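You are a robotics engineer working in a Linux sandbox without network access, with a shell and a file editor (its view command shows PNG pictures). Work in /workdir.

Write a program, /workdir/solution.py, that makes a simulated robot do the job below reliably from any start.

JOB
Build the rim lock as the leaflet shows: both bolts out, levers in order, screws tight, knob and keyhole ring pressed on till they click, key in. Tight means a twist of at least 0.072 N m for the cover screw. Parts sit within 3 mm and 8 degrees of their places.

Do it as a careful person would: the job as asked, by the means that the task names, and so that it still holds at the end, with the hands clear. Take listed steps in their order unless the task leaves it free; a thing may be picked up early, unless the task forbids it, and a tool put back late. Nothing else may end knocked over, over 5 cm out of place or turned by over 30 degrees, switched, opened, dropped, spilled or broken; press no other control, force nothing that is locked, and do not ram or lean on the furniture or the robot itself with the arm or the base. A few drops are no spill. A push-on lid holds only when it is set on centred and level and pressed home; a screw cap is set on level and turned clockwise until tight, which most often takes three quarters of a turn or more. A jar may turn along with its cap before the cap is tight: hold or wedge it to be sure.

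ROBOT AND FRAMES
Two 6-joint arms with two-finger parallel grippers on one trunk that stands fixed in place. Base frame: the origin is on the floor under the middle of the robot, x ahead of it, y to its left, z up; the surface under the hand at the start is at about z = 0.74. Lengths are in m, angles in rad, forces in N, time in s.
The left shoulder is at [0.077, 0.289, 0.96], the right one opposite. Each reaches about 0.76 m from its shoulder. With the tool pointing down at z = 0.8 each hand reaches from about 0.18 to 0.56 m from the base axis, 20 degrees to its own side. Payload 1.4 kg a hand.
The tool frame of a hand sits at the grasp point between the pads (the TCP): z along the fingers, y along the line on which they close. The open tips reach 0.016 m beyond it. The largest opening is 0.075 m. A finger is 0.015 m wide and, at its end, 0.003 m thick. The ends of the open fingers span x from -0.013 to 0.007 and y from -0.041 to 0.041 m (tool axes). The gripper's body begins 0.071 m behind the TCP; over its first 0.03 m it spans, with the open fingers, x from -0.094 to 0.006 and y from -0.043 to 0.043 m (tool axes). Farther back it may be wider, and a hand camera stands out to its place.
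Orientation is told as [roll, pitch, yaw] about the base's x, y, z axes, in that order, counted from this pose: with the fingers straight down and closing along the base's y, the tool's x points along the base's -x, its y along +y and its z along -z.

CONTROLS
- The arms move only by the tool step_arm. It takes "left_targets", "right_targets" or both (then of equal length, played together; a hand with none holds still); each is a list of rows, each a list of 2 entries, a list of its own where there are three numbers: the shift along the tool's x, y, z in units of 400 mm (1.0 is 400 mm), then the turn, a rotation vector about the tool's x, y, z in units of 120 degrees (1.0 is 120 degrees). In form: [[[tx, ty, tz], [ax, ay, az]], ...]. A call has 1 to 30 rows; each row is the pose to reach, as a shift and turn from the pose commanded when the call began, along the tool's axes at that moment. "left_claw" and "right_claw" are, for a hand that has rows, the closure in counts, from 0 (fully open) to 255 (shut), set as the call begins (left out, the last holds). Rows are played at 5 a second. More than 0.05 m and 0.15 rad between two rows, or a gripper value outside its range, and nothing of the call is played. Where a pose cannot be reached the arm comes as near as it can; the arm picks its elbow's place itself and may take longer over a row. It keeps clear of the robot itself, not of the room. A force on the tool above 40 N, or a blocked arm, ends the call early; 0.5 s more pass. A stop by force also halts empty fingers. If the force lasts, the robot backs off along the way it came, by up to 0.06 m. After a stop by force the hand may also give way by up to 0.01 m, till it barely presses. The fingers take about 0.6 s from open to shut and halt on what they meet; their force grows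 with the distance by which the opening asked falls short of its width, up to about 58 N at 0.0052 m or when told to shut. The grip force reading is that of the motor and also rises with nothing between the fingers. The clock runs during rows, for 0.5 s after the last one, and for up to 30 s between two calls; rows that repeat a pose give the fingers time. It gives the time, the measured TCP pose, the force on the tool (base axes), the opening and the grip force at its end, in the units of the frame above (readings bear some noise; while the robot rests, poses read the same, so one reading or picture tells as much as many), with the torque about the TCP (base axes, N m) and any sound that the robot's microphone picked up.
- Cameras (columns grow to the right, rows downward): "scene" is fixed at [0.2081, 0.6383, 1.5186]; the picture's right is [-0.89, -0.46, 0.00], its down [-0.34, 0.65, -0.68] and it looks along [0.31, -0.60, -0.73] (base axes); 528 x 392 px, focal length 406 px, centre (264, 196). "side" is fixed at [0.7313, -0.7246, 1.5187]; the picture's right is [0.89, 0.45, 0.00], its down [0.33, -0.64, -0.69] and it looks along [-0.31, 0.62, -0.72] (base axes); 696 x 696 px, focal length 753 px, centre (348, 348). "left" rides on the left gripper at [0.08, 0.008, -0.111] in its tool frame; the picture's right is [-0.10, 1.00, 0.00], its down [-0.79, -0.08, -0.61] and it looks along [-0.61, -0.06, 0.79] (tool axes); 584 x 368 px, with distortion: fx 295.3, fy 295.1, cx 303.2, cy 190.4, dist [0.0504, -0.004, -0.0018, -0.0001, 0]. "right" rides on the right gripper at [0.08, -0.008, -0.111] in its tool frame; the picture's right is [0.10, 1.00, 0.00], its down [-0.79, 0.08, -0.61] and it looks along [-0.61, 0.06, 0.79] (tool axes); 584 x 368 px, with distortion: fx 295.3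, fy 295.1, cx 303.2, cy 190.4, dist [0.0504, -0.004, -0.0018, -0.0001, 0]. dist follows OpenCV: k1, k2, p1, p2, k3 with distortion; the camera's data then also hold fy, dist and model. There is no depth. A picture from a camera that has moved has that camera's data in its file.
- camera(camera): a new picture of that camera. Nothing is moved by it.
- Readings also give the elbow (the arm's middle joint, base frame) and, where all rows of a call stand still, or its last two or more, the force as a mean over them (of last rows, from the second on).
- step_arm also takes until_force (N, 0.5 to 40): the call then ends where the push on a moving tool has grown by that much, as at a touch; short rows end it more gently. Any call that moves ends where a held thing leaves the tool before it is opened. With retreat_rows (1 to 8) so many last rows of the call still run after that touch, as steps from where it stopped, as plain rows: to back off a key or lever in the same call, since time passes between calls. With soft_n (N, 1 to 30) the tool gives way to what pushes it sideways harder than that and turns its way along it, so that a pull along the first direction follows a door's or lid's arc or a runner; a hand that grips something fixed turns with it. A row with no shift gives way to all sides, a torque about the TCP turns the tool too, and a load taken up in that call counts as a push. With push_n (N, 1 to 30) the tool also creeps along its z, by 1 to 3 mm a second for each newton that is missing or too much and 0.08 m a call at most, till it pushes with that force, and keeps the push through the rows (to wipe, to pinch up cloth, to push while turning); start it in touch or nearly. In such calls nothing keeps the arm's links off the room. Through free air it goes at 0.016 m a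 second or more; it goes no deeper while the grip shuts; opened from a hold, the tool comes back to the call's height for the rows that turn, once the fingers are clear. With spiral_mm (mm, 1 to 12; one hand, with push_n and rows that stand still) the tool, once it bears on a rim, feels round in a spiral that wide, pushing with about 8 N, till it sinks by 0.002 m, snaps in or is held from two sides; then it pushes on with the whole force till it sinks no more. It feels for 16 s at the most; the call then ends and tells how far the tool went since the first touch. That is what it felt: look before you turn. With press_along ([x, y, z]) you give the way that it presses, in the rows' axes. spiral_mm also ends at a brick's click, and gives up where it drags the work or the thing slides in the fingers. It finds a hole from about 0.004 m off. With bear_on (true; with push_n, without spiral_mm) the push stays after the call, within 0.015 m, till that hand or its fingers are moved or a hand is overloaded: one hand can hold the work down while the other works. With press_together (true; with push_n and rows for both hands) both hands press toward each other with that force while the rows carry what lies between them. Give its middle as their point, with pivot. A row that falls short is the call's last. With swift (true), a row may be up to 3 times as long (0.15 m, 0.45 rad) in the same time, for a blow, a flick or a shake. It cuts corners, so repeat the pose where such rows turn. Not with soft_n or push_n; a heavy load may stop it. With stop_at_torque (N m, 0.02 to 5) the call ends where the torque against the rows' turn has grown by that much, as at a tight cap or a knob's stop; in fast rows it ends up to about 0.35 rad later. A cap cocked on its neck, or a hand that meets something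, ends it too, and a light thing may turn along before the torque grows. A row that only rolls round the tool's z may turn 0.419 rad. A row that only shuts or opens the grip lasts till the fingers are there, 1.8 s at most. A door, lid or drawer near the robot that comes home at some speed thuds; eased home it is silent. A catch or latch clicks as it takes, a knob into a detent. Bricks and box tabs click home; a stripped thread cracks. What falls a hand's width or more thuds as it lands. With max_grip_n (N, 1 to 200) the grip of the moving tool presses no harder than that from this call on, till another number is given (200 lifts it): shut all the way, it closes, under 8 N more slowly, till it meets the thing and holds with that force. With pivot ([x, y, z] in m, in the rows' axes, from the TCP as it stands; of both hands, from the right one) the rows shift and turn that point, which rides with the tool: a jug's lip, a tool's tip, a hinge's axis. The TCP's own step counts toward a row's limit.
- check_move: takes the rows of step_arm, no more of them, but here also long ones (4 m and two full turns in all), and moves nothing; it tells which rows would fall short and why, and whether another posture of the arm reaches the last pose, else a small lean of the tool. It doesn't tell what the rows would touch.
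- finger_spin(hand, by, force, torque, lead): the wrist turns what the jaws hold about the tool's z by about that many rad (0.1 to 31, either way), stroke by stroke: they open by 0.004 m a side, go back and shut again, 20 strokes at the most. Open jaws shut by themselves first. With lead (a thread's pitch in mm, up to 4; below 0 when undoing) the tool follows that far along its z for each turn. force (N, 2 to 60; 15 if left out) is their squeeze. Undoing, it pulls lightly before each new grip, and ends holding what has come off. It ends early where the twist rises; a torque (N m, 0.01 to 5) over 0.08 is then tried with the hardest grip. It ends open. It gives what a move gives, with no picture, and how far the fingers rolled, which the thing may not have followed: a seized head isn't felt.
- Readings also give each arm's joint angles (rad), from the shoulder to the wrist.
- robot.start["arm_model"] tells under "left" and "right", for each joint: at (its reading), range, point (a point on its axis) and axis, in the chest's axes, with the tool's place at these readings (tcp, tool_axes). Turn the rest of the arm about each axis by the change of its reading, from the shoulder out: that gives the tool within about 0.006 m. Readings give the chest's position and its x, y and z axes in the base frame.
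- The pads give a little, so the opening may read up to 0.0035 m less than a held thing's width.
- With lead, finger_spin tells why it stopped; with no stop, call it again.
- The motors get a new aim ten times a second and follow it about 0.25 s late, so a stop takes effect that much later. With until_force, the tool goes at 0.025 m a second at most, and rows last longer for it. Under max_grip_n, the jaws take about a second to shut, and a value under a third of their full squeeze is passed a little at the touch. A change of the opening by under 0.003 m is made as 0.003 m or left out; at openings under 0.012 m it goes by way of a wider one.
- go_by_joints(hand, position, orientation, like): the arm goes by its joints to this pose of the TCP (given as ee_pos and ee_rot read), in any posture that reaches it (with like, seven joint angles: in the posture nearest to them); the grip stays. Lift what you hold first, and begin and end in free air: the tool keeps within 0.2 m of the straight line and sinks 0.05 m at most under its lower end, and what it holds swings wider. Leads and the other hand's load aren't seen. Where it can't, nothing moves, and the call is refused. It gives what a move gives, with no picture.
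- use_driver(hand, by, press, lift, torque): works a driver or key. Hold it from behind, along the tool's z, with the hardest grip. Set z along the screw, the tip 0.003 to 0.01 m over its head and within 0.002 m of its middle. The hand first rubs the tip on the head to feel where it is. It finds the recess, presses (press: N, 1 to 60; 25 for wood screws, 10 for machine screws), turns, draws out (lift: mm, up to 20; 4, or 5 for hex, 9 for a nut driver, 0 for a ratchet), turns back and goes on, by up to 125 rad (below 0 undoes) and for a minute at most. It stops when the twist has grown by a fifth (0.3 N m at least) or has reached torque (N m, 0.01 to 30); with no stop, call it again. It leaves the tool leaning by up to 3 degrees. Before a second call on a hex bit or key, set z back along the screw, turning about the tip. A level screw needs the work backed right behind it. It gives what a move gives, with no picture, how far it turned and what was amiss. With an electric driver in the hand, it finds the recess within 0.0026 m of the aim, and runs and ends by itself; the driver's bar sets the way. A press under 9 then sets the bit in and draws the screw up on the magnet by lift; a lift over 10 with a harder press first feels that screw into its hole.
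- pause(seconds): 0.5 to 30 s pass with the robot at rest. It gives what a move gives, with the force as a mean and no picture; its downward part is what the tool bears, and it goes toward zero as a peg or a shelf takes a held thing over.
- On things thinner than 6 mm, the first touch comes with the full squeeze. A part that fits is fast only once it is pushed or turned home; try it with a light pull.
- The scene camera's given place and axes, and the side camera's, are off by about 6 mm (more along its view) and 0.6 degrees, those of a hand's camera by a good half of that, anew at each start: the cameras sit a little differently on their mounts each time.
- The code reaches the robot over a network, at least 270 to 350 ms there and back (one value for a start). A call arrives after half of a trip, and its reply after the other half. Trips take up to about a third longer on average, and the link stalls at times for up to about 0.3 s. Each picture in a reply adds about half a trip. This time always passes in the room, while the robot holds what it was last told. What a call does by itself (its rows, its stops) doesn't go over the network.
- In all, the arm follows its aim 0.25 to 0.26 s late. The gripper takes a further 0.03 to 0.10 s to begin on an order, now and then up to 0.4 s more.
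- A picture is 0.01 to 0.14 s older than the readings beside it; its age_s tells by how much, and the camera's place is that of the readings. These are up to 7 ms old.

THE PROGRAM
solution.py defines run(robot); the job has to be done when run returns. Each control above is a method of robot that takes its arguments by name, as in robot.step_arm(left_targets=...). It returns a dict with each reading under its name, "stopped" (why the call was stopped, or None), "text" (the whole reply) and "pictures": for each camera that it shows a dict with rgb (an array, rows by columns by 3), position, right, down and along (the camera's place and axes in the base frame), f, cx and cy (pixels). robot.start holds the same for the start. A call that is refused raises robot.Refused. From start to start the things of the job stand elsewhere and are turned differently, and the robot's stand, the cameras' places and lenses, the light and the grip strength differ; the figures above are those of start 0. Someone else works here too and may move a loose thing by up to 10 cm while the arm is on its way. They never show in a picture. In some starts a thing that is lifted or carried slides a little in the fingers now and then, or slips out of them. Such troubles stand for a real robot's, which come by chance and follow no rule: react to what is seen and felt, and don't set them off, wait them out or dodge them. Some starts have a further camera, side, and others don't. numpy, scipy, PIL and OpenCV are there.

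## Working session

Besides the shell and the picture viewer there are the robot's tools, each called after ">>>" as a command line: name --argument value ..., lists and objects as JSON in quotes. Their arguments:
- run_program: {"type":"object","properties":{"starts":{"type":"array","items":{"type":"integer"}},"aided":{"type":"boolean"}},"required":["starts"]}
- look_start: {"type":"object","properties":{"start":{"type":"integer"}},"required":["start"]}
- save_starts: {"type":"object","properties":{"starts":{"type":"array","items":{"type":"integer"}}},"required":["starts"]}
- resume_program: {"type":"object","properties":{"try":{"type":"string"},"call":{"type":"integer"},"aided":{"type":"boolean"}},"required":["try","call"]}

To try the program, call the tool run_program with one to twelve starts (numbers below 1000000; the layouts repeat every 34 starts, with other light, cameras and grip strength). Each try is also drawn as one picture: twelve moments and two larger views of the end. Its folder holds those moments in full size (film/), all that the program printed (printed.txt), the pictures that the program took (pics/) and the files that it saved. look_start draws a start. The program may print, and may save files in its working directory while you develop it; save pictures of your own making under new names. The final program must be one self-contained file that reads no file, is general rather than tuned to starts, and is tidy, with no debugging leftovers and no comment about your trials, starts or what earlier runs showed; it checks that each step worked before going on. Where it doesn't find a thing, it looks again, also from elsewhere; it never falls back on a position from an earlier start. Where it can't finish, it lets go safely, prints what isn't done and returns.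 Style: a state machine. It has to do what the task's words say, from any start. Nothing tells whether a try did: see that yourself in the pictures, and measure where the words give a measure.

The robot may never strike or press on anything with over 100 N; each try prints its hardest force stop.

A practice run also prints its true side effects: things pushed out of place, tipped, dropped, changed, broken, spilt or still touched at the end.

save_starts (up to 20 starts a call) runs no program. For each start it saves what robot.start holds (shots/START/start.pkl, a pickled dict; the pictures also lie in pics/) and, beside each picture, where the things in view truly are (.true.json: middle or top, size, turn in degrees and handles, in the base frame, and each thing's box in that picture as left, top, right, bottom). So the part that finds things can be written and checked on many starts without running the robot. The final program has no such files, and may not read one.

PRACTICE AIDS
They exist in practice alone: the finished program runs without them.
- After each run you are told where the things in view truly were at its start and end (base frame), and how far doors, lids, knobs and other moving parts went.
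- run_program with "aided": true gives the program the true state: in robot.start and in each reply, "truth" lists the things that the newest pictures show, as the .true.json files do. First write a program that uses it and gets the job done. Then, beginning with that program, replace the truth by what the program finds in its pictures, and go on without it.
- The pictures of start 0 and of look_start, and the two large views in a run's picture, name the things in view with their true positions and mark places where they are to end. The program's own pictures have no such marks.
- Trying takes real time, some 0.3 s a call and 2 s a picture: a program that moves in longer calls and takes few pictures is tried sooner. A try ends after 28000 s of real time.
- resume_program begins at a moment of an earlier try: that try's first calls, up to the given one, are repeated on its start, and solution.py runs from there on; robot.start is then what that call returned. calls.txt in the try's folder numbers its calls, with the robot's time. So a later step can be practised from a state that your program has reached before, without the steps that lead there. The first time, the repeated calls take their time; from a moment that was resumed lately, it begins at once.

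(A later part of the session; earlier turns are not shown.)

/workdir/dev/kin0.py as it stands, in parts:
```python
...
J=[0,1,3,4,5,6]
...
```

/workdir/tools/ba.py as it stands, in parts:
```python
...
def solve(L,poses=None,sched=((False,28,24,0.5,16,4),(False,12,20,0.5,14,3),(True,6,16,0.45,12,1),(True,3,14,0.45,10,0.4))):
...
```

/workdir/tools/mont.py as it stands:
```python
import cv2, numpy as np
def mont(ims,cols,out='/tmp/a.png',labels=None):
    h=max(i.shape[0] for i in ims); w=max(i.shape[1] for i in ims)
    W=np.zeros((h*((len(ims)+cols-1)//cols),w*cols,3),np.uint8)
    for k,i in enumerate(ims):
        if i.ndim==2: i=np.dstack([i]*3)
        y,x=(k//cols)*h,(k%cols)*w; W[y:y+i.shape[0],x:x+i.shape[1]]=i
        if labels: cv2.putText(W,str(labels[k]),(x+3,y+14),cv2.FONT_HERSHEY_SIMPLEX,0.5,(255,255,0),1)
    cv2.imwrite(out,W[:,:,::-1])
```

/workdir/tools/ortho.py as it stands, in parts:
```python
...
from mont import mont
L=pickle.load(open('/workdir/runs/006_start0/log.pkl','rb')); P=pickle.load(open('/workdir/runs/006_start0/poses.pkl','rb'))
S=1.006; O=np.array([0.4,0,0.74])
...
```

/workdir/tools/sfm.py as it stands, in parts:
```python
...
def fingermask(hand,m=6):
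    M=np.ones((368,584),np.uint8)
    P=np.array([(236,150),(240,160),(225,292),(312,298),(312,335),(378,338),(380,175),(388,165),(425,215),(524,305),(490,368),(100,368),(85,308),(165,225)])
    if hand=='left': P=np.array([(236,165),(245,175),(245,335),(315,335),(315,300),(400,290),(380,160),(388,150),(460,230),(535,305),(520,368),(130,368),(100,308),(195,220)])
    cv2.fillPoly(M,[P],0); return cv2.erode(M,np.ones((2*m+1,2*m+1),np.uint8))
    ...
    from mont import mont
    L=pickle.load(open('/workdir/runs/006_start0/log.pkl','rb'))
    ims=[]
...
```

View /tmp/a.png

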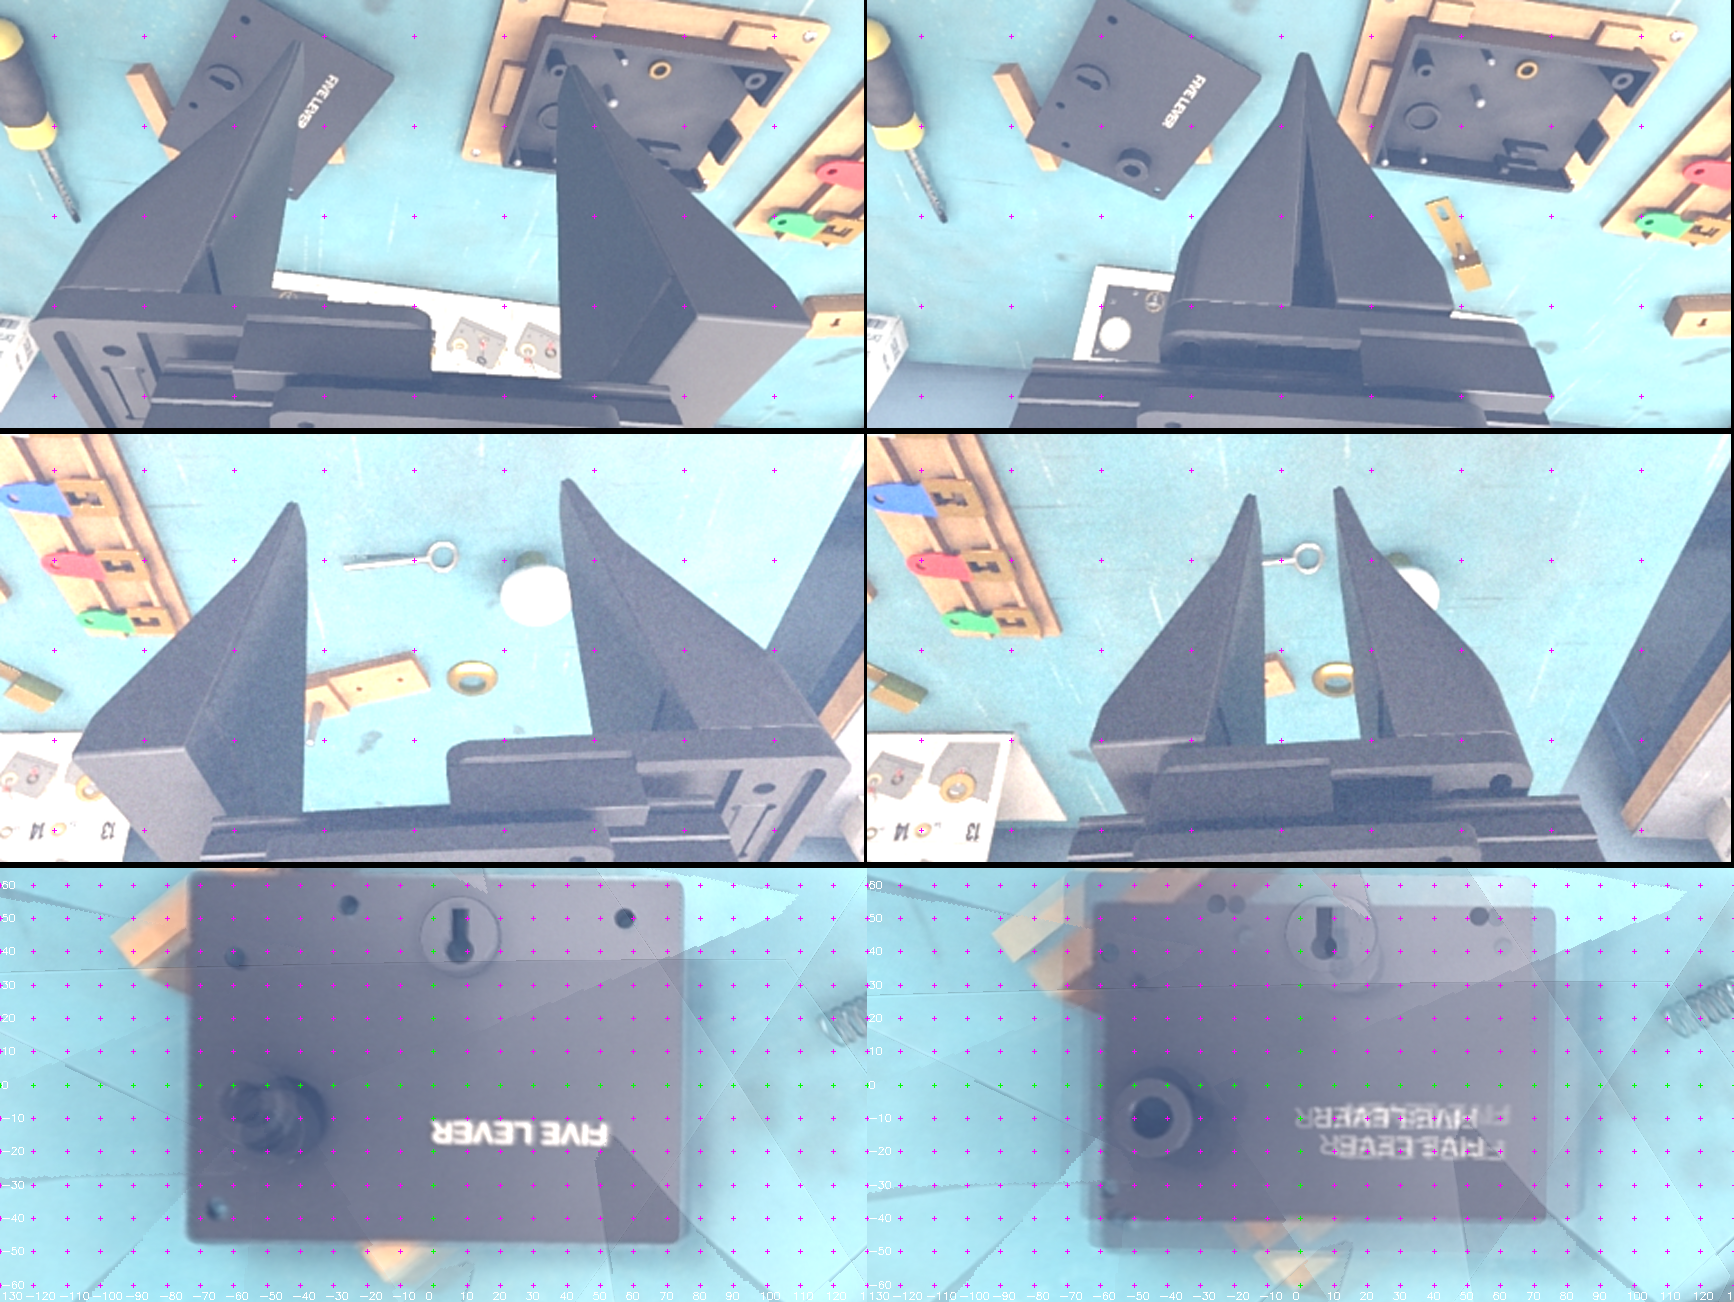

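```bash
cd /workdir; mkdir -p src; cat > src/a_head.py <<'E'
"""Builds the rim lock with two arms, guided by the hand cameras.

Lengths are in millimetres and poses are 4x4 matrices in the robot's base frame.
"""
import itertools
from dataclasses import dataclass, field

import cv2
import numpy as np
from scipy import ndimage
from scipy.spatial import ConvexHull
from scipy.spatial.transform import Rotation

TABLE = 740.0
X, Y, Z = np.eye(3)
HAND_DOWN = np.diag([-1.0, 1.0, -1.0])


class Setback(Exception):
    """A step did not work out; the state machine may try it again."""


# ---------------------------------------------------------------- poses

def unit(v):
    return v / (np.linalg.norm(v, axis=-1, keepdims=True) + 1e-12)


def rot(vector):
    return Rotation.from_rotvec(vector).as_matrix()


def turn(axis, degrees):
    return rot(np.asarray(axis) * np.radians(degrees))


def rotvec(matrix):
    return Rotation.from_matrix(matrix).as_rotvec()


def pose(p=(0, 0, 0), r=None):
    t = np.eye(4)
    t[:3, 3] = p
    if r is not None:
        t[:3, :3] = r
    return t


def flat(x, y, z, yaw=0.0):
    return pose((x, y, z), turn(Z, yaw))


def inv(t):
    return pose(-t[:3, :3].T @ t[:3, 3], t[:3, :3].T)


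def apply(t, points):
    return np.asarray(points) @ t[:3, :3].T + t[:3, 3]


def shifted(t, by):
    return pose(t[:3, 3] + by, t[:3, :3])


def nudged(t, twist, about):
    """Shifts t by twist[:3] and turns it by twist[3:] round the point `about`."""
    r = rot(twist[3:])
    return pose(about + twist[:3] + r @ (t[:3, 3] - about), r @ t[:3, :3])


def angle_between(a, b):
    return np.degrees(np.linalg.norm(rotvec(a[:3, :3] @ b[:3, :3].T)))


def heading(v):
    return np.degrees(np.arctan2(v[1], v[0]))


def sigmas(shift, degrees):
    return np.r_[np.ones(3) * shift, np.radians(np.ones(3) * degrees)]


E
cat > src/b_shape.py <<'E'
# ---------------------------------------------------------------- solid shapes

def arc(x, y, radius, start=0, end=360):
    count = max(3, int(abs(end - start) / 15) + 1)
    angles = np.radians(np.linspace(start, end, count))
    points = np.c_[x + radius * np.cos(angles), y + radius * np.sin(angles)]
    return [tuple(p) for p in (points[:-1] if abs(end - start) == 360 else points)]


def rect(x0, x1, y0, y1, radius=0.0):
    if not radius:
        return [(x0, y0), (x1, y0), (x1, y1), (x0, y1)]
    r = radius
    return (arc(x0 + r, y0 + r, r, 180, 270) + arc(x1 - r, y0 + r, r, 270, 360)
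            + arc(x1 - r, y1 - r, r, 0, 90) + arc(x0 + r, y1 - r, r, 90, 180))


def encloses(loop, u, v):
    inside = np.zeros(np.broadcast(u, v).shape, bool)
    for (u0, v0), (u1, v1) in zip(loop, np.roll(loop, -1, 0)):
        if v0 != v1:
            inside ^= ((v0 > v) != (v1 > v)) & (u < u0 + (v - v0) * (u1 - u0) / (v1 - v0))
    return inside


def sides(loop):
    """Yields each side of a loop with its outward normal and that of the side before."""
    ends = np.roll(loop, -1, 0)
    normals = unit((ends - loop)[:, ::-1] * (1, -1))
    return zip(loop, ends, normals, np.roll(normals, 1, 0))


def between(a, b, spacing=1.0):
    count = max(1, round(np.linalg.norm(b - a) / spacing))
    return a + (b - a) * ((np.arange(count) + 0.5) / count)[:, None]


def crease(a, b, normal, other):
    """Rows of point, tangent and the normals of the two faces that meet there."""
    a, b = np.asarray(a, float), np.asarray(b, float)
    return [np.r_[p, unit(b - a), normal, other] for p in between(a, b)]


class Prism:
    """An outline (anticlockwise) with holes, drawn out along z."""

    def __init__(self, outline, z0, z1, holes=()):
        self.loops = [np.array(outline, float)] + [np.array(h, float)[::-1] for h in holes]
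        self.low = np.r_[self.loops[0].min(0), z0]
        self.high = np.r_[self.loops[0].max(0), z1]

    def contains(self, x, y, z):
        inside = np.logical_xor.reduce([encloses(loop, x, y) for loop in self.loops])
        return inside & (z > self.low[2]) & (z < self.high[2])

    def creases(self):
        z0, z1 = self.low[2], self.high[2]
        rows = []
        for a, b, normal, before in itertools.chain(*map(sides, self.loops)):
            rows += crease([*a, z1], [*b, z1], [*normal, 0], Z)
            rows += crease([*a, z0], [*b, z0], [*normal, 0], -Z)
            if normal @ before < 0.8:
                rows += crease([*a, z0], [*a, z1], [*normal, 0], [*before, 0])
        return rows

    def horizon(self, eye):
        return np.zeros((0, 9))


class Lathe:
    """A profile of (radius, z), anticlockwise, swept round an upright axis."""

    def __init__(self, profile, x=0.0, y=0.0):
        self.profile = np.array(profile, float)
        self.centre = np.array([x, y, 0.0])
        radius = self.profile[:, 0].max()
        self.low = self.centre + (-radius, -radius, self.profile[:, 1].min())
        self.high = self.centre + (radius, radius, self.profile[:, 1].max())
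        self.skin = np.array([[*p, *normal] for a, b, normal, _ in sides(self.profile)
                              for p in between(a, b) if abs(normal[0]) > 0.05 and p[0] > 0])

    def contains(self, x, y, z):
        return encloses(self.profile, np.hypot(x - self.centre[0], y - self.centre[1]) + 1e-6, z)

    def creases(self):
        rows = []
        for (radius, z), _, normal, before in sides(self.profile):
            if radius > 0 and normal @ before < 0.85:
                for a in np.linspace(0, 2 * np.pi, int(6.3 * radius) + 1, endpoint=False):
                    out = np.array([np.cos(a), np.sin(a), 0])
                    rows.append(np.r_[self.centre + out * radius + Z * z, -out[1], out[0], 0,
                                      out * normal[0] + Z * normal[1], out * before[0] + Z * before[1]])
        return rows

    def horizon(self, eye):
        """Rows of point, tangent and normal where the surface turns away from the eye."""
        eye = eye - self.centre
        radius, z, n_out, n_up = self.skin.T
        cosine = (radius * n_out + (z - eye[2]) * n_up) / (n_out * (np.hypot(*eye[:2]) + 1e-6))
        keep = np.tile(np.abs(cosine) < 1, 2)
        swing = np.arccos(np.clip(cosine, -1, 1))
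        a = (np.arctan2(eye[1], eye[0]) + np.r_[swing, -swing])[keep]
        radius, z, n_out, n_up = np.tile(self.skin, (2, 1))[keep].T[..., None]
        out = np.c_[np.cos(a), np.sin(a), 0 * a]
        points, normals = out * radius + Z * z, out * n_out + Z * n_up
        return np.c_[points + self.centre, unit(np.cross(normals, points - eye)), normals]


class Wire:
    """A round wire along a line of closely spaced points."""

    def __init__(self, points, radius):
        self.points, self.radius = np.array(points), radius
        self.low, self.high = self.points.min(0) - radius, self.points.max(0) + radius

    def contains(self, x, y, z):
        return np.any([(x - a) ** 2 + (y - b) ** 2 + (z - c) ** 2 < self.radius ** 2
                       for a, b, c in self.points], axis=0)

    def creases(self):
        return []

    def horizon(self, eye):
        along = unit(np.gradient(self.points, axis=0))
        normals = unit(np.cross(along, eye - self.points))
        return np.vstack([np.c_[self.points + s * self.radius * normals, along, s * normals] for s in (1, -1)])


class Hull:
    """The convex hull of some points."""

    def __init__(self, points):
        self.hull = ConvexHull(points)
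        self.low, self.high = self.hull.min_bound, self.hull.max_bound

    def contains(self, x, y, z):
        return np.all([a * x + b * y + c * z + d < 0 for a, b, c, d in self.hull.equations], axis=0)

    def creases(self):
        rows, hull = [], self.hull
        for i, neighbours in enumerate(hull.neighbors):
            for k, j in enumerate(neighbours):
                if i < j and hull.equations[i, :3] @ hull.equations[j, :3] < 0.85:
                    a, b = hull.points[np.delete(hull.simplices[i], k)]
                    rows += crease(a, b, hull.equations[i, :3], hull.equations[j, :3])
        return rows

    def horizon(self, eye):
        return np.zeros((0, 9))


def box(x0, x1, y0, y1, z0, z1):
    return Prism(rect(x0, x1, y0, y1), z0, z1)


def post(x, y, radius, z0, z1, bore=0.0, chamfer=0.0):
    top = [(radius, z1 - chamfer), (radius - chamfer, z1)] if chamfer else [(radius, z1)]
    return Lathe([(bore, z0), (radius, z0), *top, (bore, z1)], x, y)


class Shape:
    """A union of solids: its edges for the cameras, its voxels for hiding and clearance."""
    VOXEL = 0.5
    REACH = 12

    def __init__(self, *solids):
        self.solids = solids
        self.low = np.min([s.low for s in solids], axis=0)
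        self.high = np.max([s.high for s in solids], axis=0)
        self.centre = (self.low + self.high) / 2
        self.radius = np.linalg.norm(self.high - self.centre)
        self.origin = np.floor(self.low) - 1
        self.voxels = np.zeros((np.ceil(self.high + 1 - self.origin) / self.VOXEL).astype(int), bool)
        for solid in solids:
            first, last = (((v - self.origin) / self.VOXEL).astype(int) for v in (solid.low, solid.high))
            block = tuple(slice(a, b + 1) for a, b in zip(first, last))
            self.voxels[block] |= solid.contains(*[o + (i + 0.5) * self.VOXEL
                                                   for o, i in zip(self.origin, np.ogrid[block])])
        self.creases = self._outer_creases()
        coarse = np.pad(self.voxels[::2, ::2, ::2], self.REACH)
        self.gaps = (ndimage.distance_transform_edt(~coarse) - 0.5).astype(np.float16)
        skin = np.argwhere(coarse & ~ndimage.binary_erosion(coarse)) - self.REACH + 0.25 + self.origin
        self.skin = skin[np.unique(skin // 3, axis=0, return_index=True)[1]]

    def _outer_creases(self):
        """Keeps the ridges and furrows of the union and drops the seams between solids."""
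        rows = np.array([row for solid in self.solids for row in solid.creases()]).reshape(-1, 12)
        points, a, b = rows[:, :3], rows[:, 6:9], rows[:, 9:]
        across, out = unit(a - b), unit(a + b)
        filled = [np.any([s.contains(*(points + 0.2 * d).T) for s in self.solids], axis=0)
                  for d in (out, across, -across)]
        ridge = ~filled[0] & ~filled[1] & ~filled[2]
        furrow_a, furrow_b = filled[0] & ~filled[1] & filled[2], filled[0] & filled[1] & ~filled[2]
        rows[furrow_a, 9:] *= -1
        rows[furrow_b, 6:9] *= -1
        return rows[ridge | furrow_a | furrow_b]

    def edges(self, eye):
        """Rows of point, tangent and outward direction of the edges that face the eye."""
        c = self.creases
        sight = unit(eye - c[:, :3])
        facing = np.maximum((c[:, 6:9] * sight).sum(1), (c[:, 9:] * sight).sum(1)) > 0.03
        c = c[facing]
        return np.vstack([np.c_[c[:, :6], unit(c[:, 6:9] + c[:, 9:])]] + [s.horizon(eye) for s in self.solids])

    def hides(self, points, eye):
        """Tells which of the points the shape hides from the eye."""
        sight = unit(eye - points) + 1e-9
        spans = (np.array([self.low, self.high])[:, None] - points) / sight
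        enter, leave = np.maximum(spans.min(0).max(1), 0.5), spans.max(0).min(1)
        hidden = enter < leave
        if hidden.any():
            steps = np.arange(0, (leave - enter)[hidden].max(), 0.8)
            depth = np.minimum(enter[hidden, None] + steps, leave[hidden, None])
            cells = (points[hidden, None] - self.origin + sight[hidden, None] * depth[..., None]) / self.VOXEL
            hidden[hidden] = self.voxels[tuple(cells.astype(np.int32).T)].any(0)
        return hidden

    def gap(self, points):
        """Distance of each point from the shape, cut off at REACH."""
        cells = np.rint(points - self.origin + self.REACH - 0.25).astype(int)
        near = ((cells >= 0) & (cells < self.gaps.shape)).all(-1)
        gaps = np.full(near.shape, float(self.REACH))
        gaps[near] = np.minimum(self.gaps[tuple(cells[near].T)], self.REACH)
        return gaps


E
cat > dev/params0.py <<'E'
# parametric models for fitting dimensions
def case(p):
    S=[Prism(rect(-p['bx'],p['bx'],-p['by'],p['by'],5),0,p['bz'])]
    for x0,x1 in((-p['c1'],-p['c0']),(p['c0'],p['c1'])):
        S+=[box(x0,x1,p['cy0'],p['cy1'],p['bz'],p['cz']),box(x0,x1,-p['cy1'],-p['cy0'],p['bz'],p['cz'])]
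    S+=[box(-p['ex1'],-p['ex0'],-p['ey'],p['ey'],p['bz'],p['cz'])]
    w,f,t=p['w'],p['fz'],p['tz']; a,b=75,56
    S+=[Prism(rect(-a,a,-b,b,2),p['bz'],f)]
    S+=[Prism(arc(a-2,b-2,2,0,90)+arc(-a+2,b-2,2,90,180)+arc(-a+2,-b+2,2,180,270)+arc(a-2,-b+2,2,270,360)+[(a,p['l0']),(a-w,p['l0']),(a-w,w-b),(w-a,w-b),(w-a,b-w),(a-w,b-w),(a-w,p['d1']),(a,p['d1'])],f,t),box(a-w,a,p['l1'],p['d0'],f,t)]
    S+=[post(p['s1x'],p['s1y'],p['sr'],f,p['sz'],p['sb']),post(p['s2x'],p['s2y'],p['sr'],f,p['sz'],p['sb'])]
    S+=[post(p['px'],p['py'],p['pr'],f,p['pz'],0,0.6),post(p['gx'],p['gy'],p['gr'],f,p['gz'],0,0.6)]
    S+=[post(p['d1x'],p['d1y'],p['dr'],f,p['dz'],0,0.6),post(p['d2x'],p['d2y'],p['dr'],f,p['dz'],0,0.6)]
    S+=[post(p['kx'],p['ky'],p['kr'],f,p['kz'],p['kb']),post(p['fx'],p['fy'],p['fr'],f,p['frz'],p['fb'])]
    for s in(1,-1):
        S+=[box(p['r0'],p['r1'],*sorted([p['ry']+s*p['ri'],p['ry']+s*p['ro']]),f,p['rz']),box(p['q0'],p['r0'],*sorted([p['ry']+s*p['qi'],p['ry']+s*p['ro']]),f,p['qz'])]
    return S
CASE=dict(bx=100,by=76,bz=6,c0=40,c1=64,cy0=57,cy1=70,cz=14,ex0=76,ex1=90,ey=20,w=3,fz=9,tz=30,l0=-50,l1=-28,d0=-1,d1=24.5,s1x=-60,s1y=30,s2x=58.5,s2y=42.5,sr=6,sz=30,sb=2.5,px=-18,py=12,pr=2.5,pz=30,gx=-36,gy=-46,gr=2.5,gz=24,d1x=-26,d1y=46,d2x=-66,d2y=-46,dr=2.5,dz=36,kx=7,ky=33,kr=6,kz=18,kb=3.2,fx=-45,fy=-18,fr=12,frz=12,fb=9.7,r0=26,r1=50,ry=-38,ri=6.7,ro=9.2,rz=19,q0=20,qi=5.2,qz=25)
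def cover(p):
    t=p['t']; h=[arc(p[k+'x'],p[k+'y'],p['hr']) for k in('s1','s2','d1','d2')]
    kx,ky,kr,kw=p['kx'],p['ky'],p['kr'],p['kw']; a=np.degrees(np.arccos(kw/kr)); key=arc(kx,ky,kr,180-a,360+a)+[(kx+kw,p['ke']),(kx-kw,p['ke'])]
    return [Prism(rect(-75,75,-56,56,2),0,t,h+[key,arc(p['fx'],p['fy'],p['fb'])]),post(p['fx'],p['fy'],p['fr'],t,p['fz'],p['fb']),Prism(arc(kx,p['by'],p['br']),t,p['bz'],[key])]
COVER=dict(t=3,hr=3,s1x=-60,s1y=30,s2x=58,s2y=42,d1x=-26,d1y=46,d2x=-66,d2y=-46,kx=7,ky=33,kr=3.7,kw=2.4,ke=44.5,by=36,br=11.8,bz=7,fx=-45,fy=-18,fb=6.3,fr=12,fz=14)
def dead(p):
    return [Prism(rect(-9.5,p['h0'],-p['w'],p['w']),0,p['t'],[arc(p['s0'],0,p['sr'],90,270)+arc(p['s1'],0,p['sr'],-90,90)]),box(p['h0'],p['h1'],-p['hw'],p['hw'],0,p['hz']),box(p['st']-p['sw'],p['st']+p['sw'],-p['sw'],p['sw'],p['t'],19)]
DEAD=dict(h0=70.5,h1=106.5,w=10,t=3,s0=0,s1=14,sr=3.4,hw=12,hz=16,st=52,sw=2)
def latch(p):
    return [box(0,p['l'],-p['lw'],p['lw'],0,p['lz']),box(p['l'],p['h0'],-p['w'],p['w'],0,p['t']),Prism([(p['h0'],-p['hw']),(p['b'],-p['hw']),(p['e'],p['by']),(p['e'],p['hw']),(p['h0'],p['hw'])],0,p['hz'])]
LATCH=dict(l=5,lw=4.5,lz=16,h0=110,w=4.5,t=4,hw=10,b=132,e=145,by=6,hz=16)
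def follower(p):
    return [Prism(arc(0,0,p['r']),0,18,[rect(-p['s'],p['s'],-p['s'],p['s'])]),post(0,0,p['r'],0,18,7),box(7,p['e'],-p['w'],p['w'],p['z0'],p['z1'])]
FOLLOWER=dict(r=9,s=4.5,e=31,w=3.5,z0=6,z1=11)
def ring(p): return [post(0,0,p['r'],0,p['z'],p['b'])]
RING=dict(r=16.3,z=9,b=12.5)
def rose(p): return [Lathe([(p['b'],0),(p['r'],0),(p['r'],p['z0']),(p['r1'],p['z1']),(p['r2'],p['z2']),(p['b'],p['z'])])]
ROSE=dict(b=12.6,r=23,z0=2,r1=21,z1=5,r2=17,z2=7.3,z=8)
def knob(p): return [post(0,0,p['sr'],0,p['c']),Lathe([(p['r']*np.cos(a),p['c']+p['h']*np.sin(a)) for a in np.radians(np.linspace(-90,90,25))])]
KNOB=dict(sr=11,c=32,r=24.5,h=16)
def key(p):
    a=np.linspace(0,2*np.pi,76)
    return [post(0,0,p['r'],0,p['l']),Wire(np.c_[p['a']*np.sin(a),0*a,p['c']-p['b']*np.cos(a)],p['wr']),box(-p['bw'],p['bw'],0,p['be'],p['b0'],p['b1'])]
KEY=dict(r=2.8,l=63,a=14,c=73.3,b=9.7,wr=2,bw=1.5,be=11,b0=6,b1=18)
def screw(p): return [Lathe([(0,0),(p['r'],0),(p['r'],p['l']),(p['hr'],p['l']),(p['hr'],p['h']-0.8),(p['hr']-0.8,p['h']),(0,p['h'])])]
SCREW=dict(r=2.5,l=14,hr=4.4,h=17.8)
def finger(p):
    sec=lambda z,x0,t:[(x,y,z) for x in(x0,p['x']) for y in(0,t)]
    L=[sec(16,p['x0'],p['t0']),sec(p['z1'],p['x1'],p['t1']),sec(p['z2'],p['x2'],p['t2'])]
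    return [Hull(L[i]+L[i+1]) for i in range(2)]
FINGER=dict(x=6,x0=-5,t0=2,z1=-11,x1=-31,t1=6.5,z2=-44,x2=-64,t2=19)
E
cat > src/d_view.py <<'E'
# ---------------------------------------------------------------- pictures and edge fitting

def sample(image, uv):
    """Bilinear samples of an image at an array of pixel positions."""
    count = uv[..., 0].size
    grid = np.zeros((count // 1024 + 1, 1024, 2), np.float32)
    grid.reshape(-1, 2)[:count] = uv.reshape(-1, 2)
    values = cv2.remap(image, grid, None, cv2.INTER_LINEAR, borderMode=cv2.BORDER_REPLICATE)
    return values.reshape(-1, *image.shape[2:])[:count].reshape(uv.shape[:-1] + image.shape[2:])


class View:
    """One picture of a hand camera, with the camera's pose and the hand's own outline."""
    COLOURS = np.array([[0.3, 0.55, 0.15], [0.6, -0.6, 0.0], [0.4, 0.4, -0.8]], np.float32)

    def __init__(self, picture, camera, hand=()):
        self.rgb = picture["rgb"]
        self.focal = np.array([picture["f"], picture["fy"]])
        self.middle = np.array([picture["cx"], picture["cy"]])
        self.distortion = np.array(picture["dist"])
        self.camera = camera
        self.hand = hand
        self._slopes = None

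    @property
    def eye(self):
        return self.camera[:3, 3]

    def project(self, points):
        """Pixel positions; points out of sight land far outside the picture."""
        local = (points - self.eye) @ self.camera[:3, :3]
        xy = local[..., :2] / np.maximum(local[..., 2:], 1e-3)
        xy = np.clip(xy, -2, 2)
        x, y = xy[..., 0], xy[..., 1]
        k1, k2, p1, p2 = self.distortion[:4]
        r = x * x + y * y
        skew = np.stack([2 * p1 * x * y + p2 * (r + 2 * x * x), p1 * (r + 2 * y * y) + 2 * p2 * x * y], -1)
        return (xy * (1 + k1 * r + k2 * r * r)[..., None] + skew) * self.focal + self.middle

    def rays(self, uv):
        """Directions, in the camera's axes, of some pixels."""
        xy = cv2.undistortPoints(((uv - self.middle) / self.focal)[:, None], np.eye(3), self.distortion)
        return np.c_[xy[:, 0], np.ones(len(uv))]

    def shows(self, uv, margin=3):
        return ((uv > margin) & (uv < np.array(self.rgb.shape[1::-1]) - 1 - margin)).all(-1)

    def slopes(self):
        """Colour gradients as a tensor per pixel, scaled so that the picture's grain is about 1."""
        if self._slopes is None:
            image = cv2.GaussianBlur(self.rgb.astype(np.float32), (0, 0), 0.7) @ self.COLOURS.T
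            gx, gy = (cv2.Scharr(image, cv2.CV_32F, *d) / 32 for d in ((1, 0), (0, 1)))
            grain = np.percentile(np.abs(gx[:150:2, ::2]), 50, axis=(0, 1)) * 1.5
            level = cv2.GaussianBlur(image[..., 0], (0, 0), 4)[..., None]
            scale = np.hypot(grain, 0.004 * level + 0.1).astype(np.float32) * 1.7
            gx, gy = gx / scale, gy / scale
            self._slopes = np.dstack([(gx * gx).sum(2), (gx * gy).sum(2), (gy * gy).sum(2)])
        return self._slopes

    def contrast(self, uv, normals):
        """Strength of the edge that runs across each normal, less that of one along it."""
        xx, xy, yy = np.moveaxis(sample(self.slopes(), uv), -1, 0)
        u, v = normals[..., 0], normals[..., 1]
        across = np.maximum(xx * u * u + 2 * xy * u * v + yy * v * v, 0)
        return np.maximum(np.sqrt(across) - np.sqrt(np.maximum(xx + yy - across, 0)), 0)

    def visible_edges(self, shape, where, others=()):
        """Points and tangents, in the base frame, of the shape's edges that this picture shows."""
        rows = shape.edges(apply(inv(where), self.eye))
        points, tangents, outward = apply(where, rows[:, :3]), rows[:, 3:6], rows[:, 6:]
        probes = points + 0.5 * outward @ where[:3, :3].T
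        keep = self.shows(self.project(points))
        in_hand = [(s, self.camera @ t) for s, t in self.hand]
        for other, place in [*in_hand, (shape, where), *others]:
            back = inv(place)
            keep[keep] = ~other.hides(apply(back, probes[keep]), apply(back, self.eye))
        return points[keep], tangents[keep] @ where[:3, :3].T

    def outline(self, points, tangents):
        """Pixel positions, unit normals and lengths in pixels of edge pieces."""
        uv = self.project(points)
        along = self.project(points + tangents) - uv
        return uv, unit(along[..., ::-1] * (1, -1)), np.linalg.norm(along, axis=-1)

    def edge_offsets(self, uv, normals, spread):
        """How far along each normal the picture's nearest edge lies, and how far to trust it."""
        steps = np.arange(-np.ceil(2.5 * spread + 1), np.ceil(2.5 * spread + 1) + 0.1, 0.5)
        across = normals[:, None]
        profile = sum(self.contrast(uv[:, None] + across * steps[:, None] + s * across[..., ::-1] * (1, -1), across)
                      for s in (-1, 0, 1)) / 3
        before, here, after = profile[:, :-4], profile[:, 2:-2], profile[:, 4:]
        peak = (here >= profile[:, 1:-3]) & (here > profile[:, 3:-1]) & (here > np.maximum(before, after))
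        offsets = steps[2:-2] + 0.5 * (after - before) / np.maximum(2 * here - before - after, 1e-6)
        votes = peak * np.sqrt(here) * here ** 2 / (here ** 2 + 6) * np.exp(-0.5 * (offsets / spread) ** 2)
        return (votes * np.where(peak, offsets, 0)).sum(1) / (votes.sum(1) + 1e-9), votes.sum(1) / (votes.sum(1) + 0.7)


E
cat > tools/dimfit.py <<'E'
import sys,pickle,time
for f in ('a_head','b_shape','d_view'): exec(open(f'/workdir/src/{f}.py').read())
exec(open('/workdir/dev/params0.py').read())
from mont import mont
from sfm import fingermask, campose
L=pickle.load(open('/workdir/runs/006_start0/log.pkl','rb')); P=pickle.load(open('/workdir/runs/006_start0/poses.pkl','rb'))
O=np.array([400,0,740.])
def view(i):
    c,R=P[i]; v=View(L[i]['pic'],pose(O+(c*1000-O)*1.006,R)); v.mask=fingermask(L[i]['hand'],3); return v
def raw(S,eye):
    rows=np.array([r for s in S for r in s.creases()]).reshape(-1,12)
    return np.vstack([rows[:,:6]]+[s.horizon(eye)[:,:6] for s in S])
def dimfit(fn,p0,views,T,free=None,csig=(0.7,0.25),tsig=(3,3,1e-3,1e-3,1e-3,2),spreads=(2.5,2,1.5,1,1,.7,.7,.7),psig=1.5,lens=False):
    from scipy.spatial import cKDTree
    p=dict(p0); free=free or list(p); n=len(free); nv=len(views); x=np.zeros(n+6+6*nv+4)
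    sig=np.r_[[psig]*n,tsig[:3],np.radians(tsig[3:]),np.tile(sigmas(*csig),nv),np.array([3,3,3,.02])*(1 if lens else 1e-6)]
    for sp in spreads:
        S=Shape(*fn(p)); H=np.diag(sig**-2.); g=-x/sig**2; E=[]
        dense=[]
        for k in free:
            q=dict(p); q[k]+=0.05; dense.append(fn(q))
        base=fn(p); cr=lambda S_: np.array([r for s in S_ for r in s.creases()]).reshape(-1,12)[:,:6]
        crs=[cr(d) for d in dense]
        for j,v in enumerate(views):
            pts,tan=v.visible_edges(S,T); uv,nr,ln=v.outline(pts,tan)
            ok=sample(v.mask,uv)>0 if hasattr(v,'mask') else ln>0; ok&=(pts[:,2]>TABLE-1); pts,tan,uv,nr,ln=pts[ok],tan[ok],uv[ok],nr[ok],ln[ok]
            if len(pts)<5: continue
            r,w=v.edge_offsets(uv,nr,sp); w=w*np.minimum(ln,1.5)/1.5; J=np.zeros((len(r),len(x)))
            D=np.stack([((v.project(pts+a*.01)-uv)*nr).sum(1)/.01 for a in np.eye(3)],1)
            J[:,n:n+6]=np.c_[D,np.cross(pts-T[:3,3],D)]; J[:,n+6+6*j:n+12+6*j]=-np.c_[D,np.cross(pts-T[:3,3],D)]
            e=(uv-v.middle)/v.focal; J[:,-4:]=np.c_[(e*nr).sum(1),nr,(e*nr).sum(1)*(e*e).sum(1)*295]
            eye=apply(inv(T),v.eye); loc=apply(inv(T),pts); lt=tan@T[:3,:3]
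            for k,d in enumerate(dense):
                R_=np.vstack([crs[k]]+[s.horizon(eye)[:,:6] for s in d]); i=cKDTree(np.c_[R_[:,:3],R_[:,3:]*2]).query(np.c_[loc,lt*2])[1]
                dd=R_[i,:3]-loc; dd-=lt*(dd*lt).sum(1)[:,None]; dd[np.linalg.norm(dd,axis=1)>.15]=0
                J[:,k]=((dd@T[:3,:3].T)*D).sum(1)/.05
            w2=w/(0.5**2*6); H+=(J.T*w2)@J; g+=J.T@(w2*r); E.append((np.sqrt((w*r*r).sum()/w.sum()),w.mean()))
        d=np.linalg.solve(H,g); x+=d
        for k,key in enumerate(free): p[key]+=d[k]
        for j,v in enumerate(views):
            v.camera=nudged(v.camera,d[n+6+6*j:n+12+6*j],T[:3,3]); v.focal=v.focal+d[-4]; v.middle=v.middle+d[-3:-1]; v.distortion=v.distortion+np.r_[d[-1],0,0,0,0]
        T=nudged(T,d[n:n+6],T[:3,3])
    sd=np.sqrt(np.diag(np.linalg.inv(H)))
    print(' '.join(f'{k}={p[k]:.2f}'+(f'(±{s:.1f})' if s>.2 else '') for k,s in zip(free,sd)),'| rms,w',np.mean(E,0).round(2),'T',T[:3,3].round(1),round(heading(T[:3,0]),1),x[-4:].round(3) if lens else '')
    return p,T
def draw(v,items,z=3,pad=12):
    U=[v.project(v.visible_edges(S,T)[0]) for S,T in items]; A=np.vstack(U); a=np.maximum(A.min(0)-pad,0).astype(int); b=(A.max(0)+pad).astype(int)
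    im=v.rgb[a[1]:b[1],a[0]:b[0]]; im=(255*np.clip(im/max(np.percentile(im,97),1),0,1)**.8).astype(np.uint8); im=cv2.resize(im,None,fx=z,fy=z,interpolation=cv2.INTER_CUBIC)
    for u in ((A-a+.5)*z-.5).round().astype(int):
        if 0<=u[0]<im.shape[1] and 0<=u[1]<im.shape[0]: im[u[1],u[0]]=(255,0,0)
    return im
E
cd tools; cat > /tmp/t.py <<'E'
from dimfit import *
V=[view(i) for i in list(range(8))+[22,23,24,16,19]]
t=time.time(); S=Shape(*case(CASE)); print(time.time()-t,len(S.creases))
T=flat(467,-150.7,740,89.13)
p,T=dimfit(case,CASE,V,T,tsig=(3,3,.3,.1,.1,2),lens=True)
S=Shape(*case(p)); mont([draw(V[i],[(S,T)],2) for i in (1,3,6,4)],2)
E
time PYTHONPATH=. python3 /tmp/t.py
```

```text
Traceback (most recent call last):
  File "/tmp/t.py", line 1, in <module>
    from dimfit import *
  File "/workdir/tools/dimfit.py", line 2, in <module>
    for f in ('a_head','b_shape','d_view'): exec(open(f'/workdir/src/{f}.py').read())
                                            ~~~~^^^^^^^^^^^^^^^^^^^^^^^^^^^^^^^^^^^^^
  File "<string>", line 8, in <module>
ModuleNotFoundError: No module named 'cv2'

real	0m0.048s
user	0m0.031s
sys	0m0.015s
```

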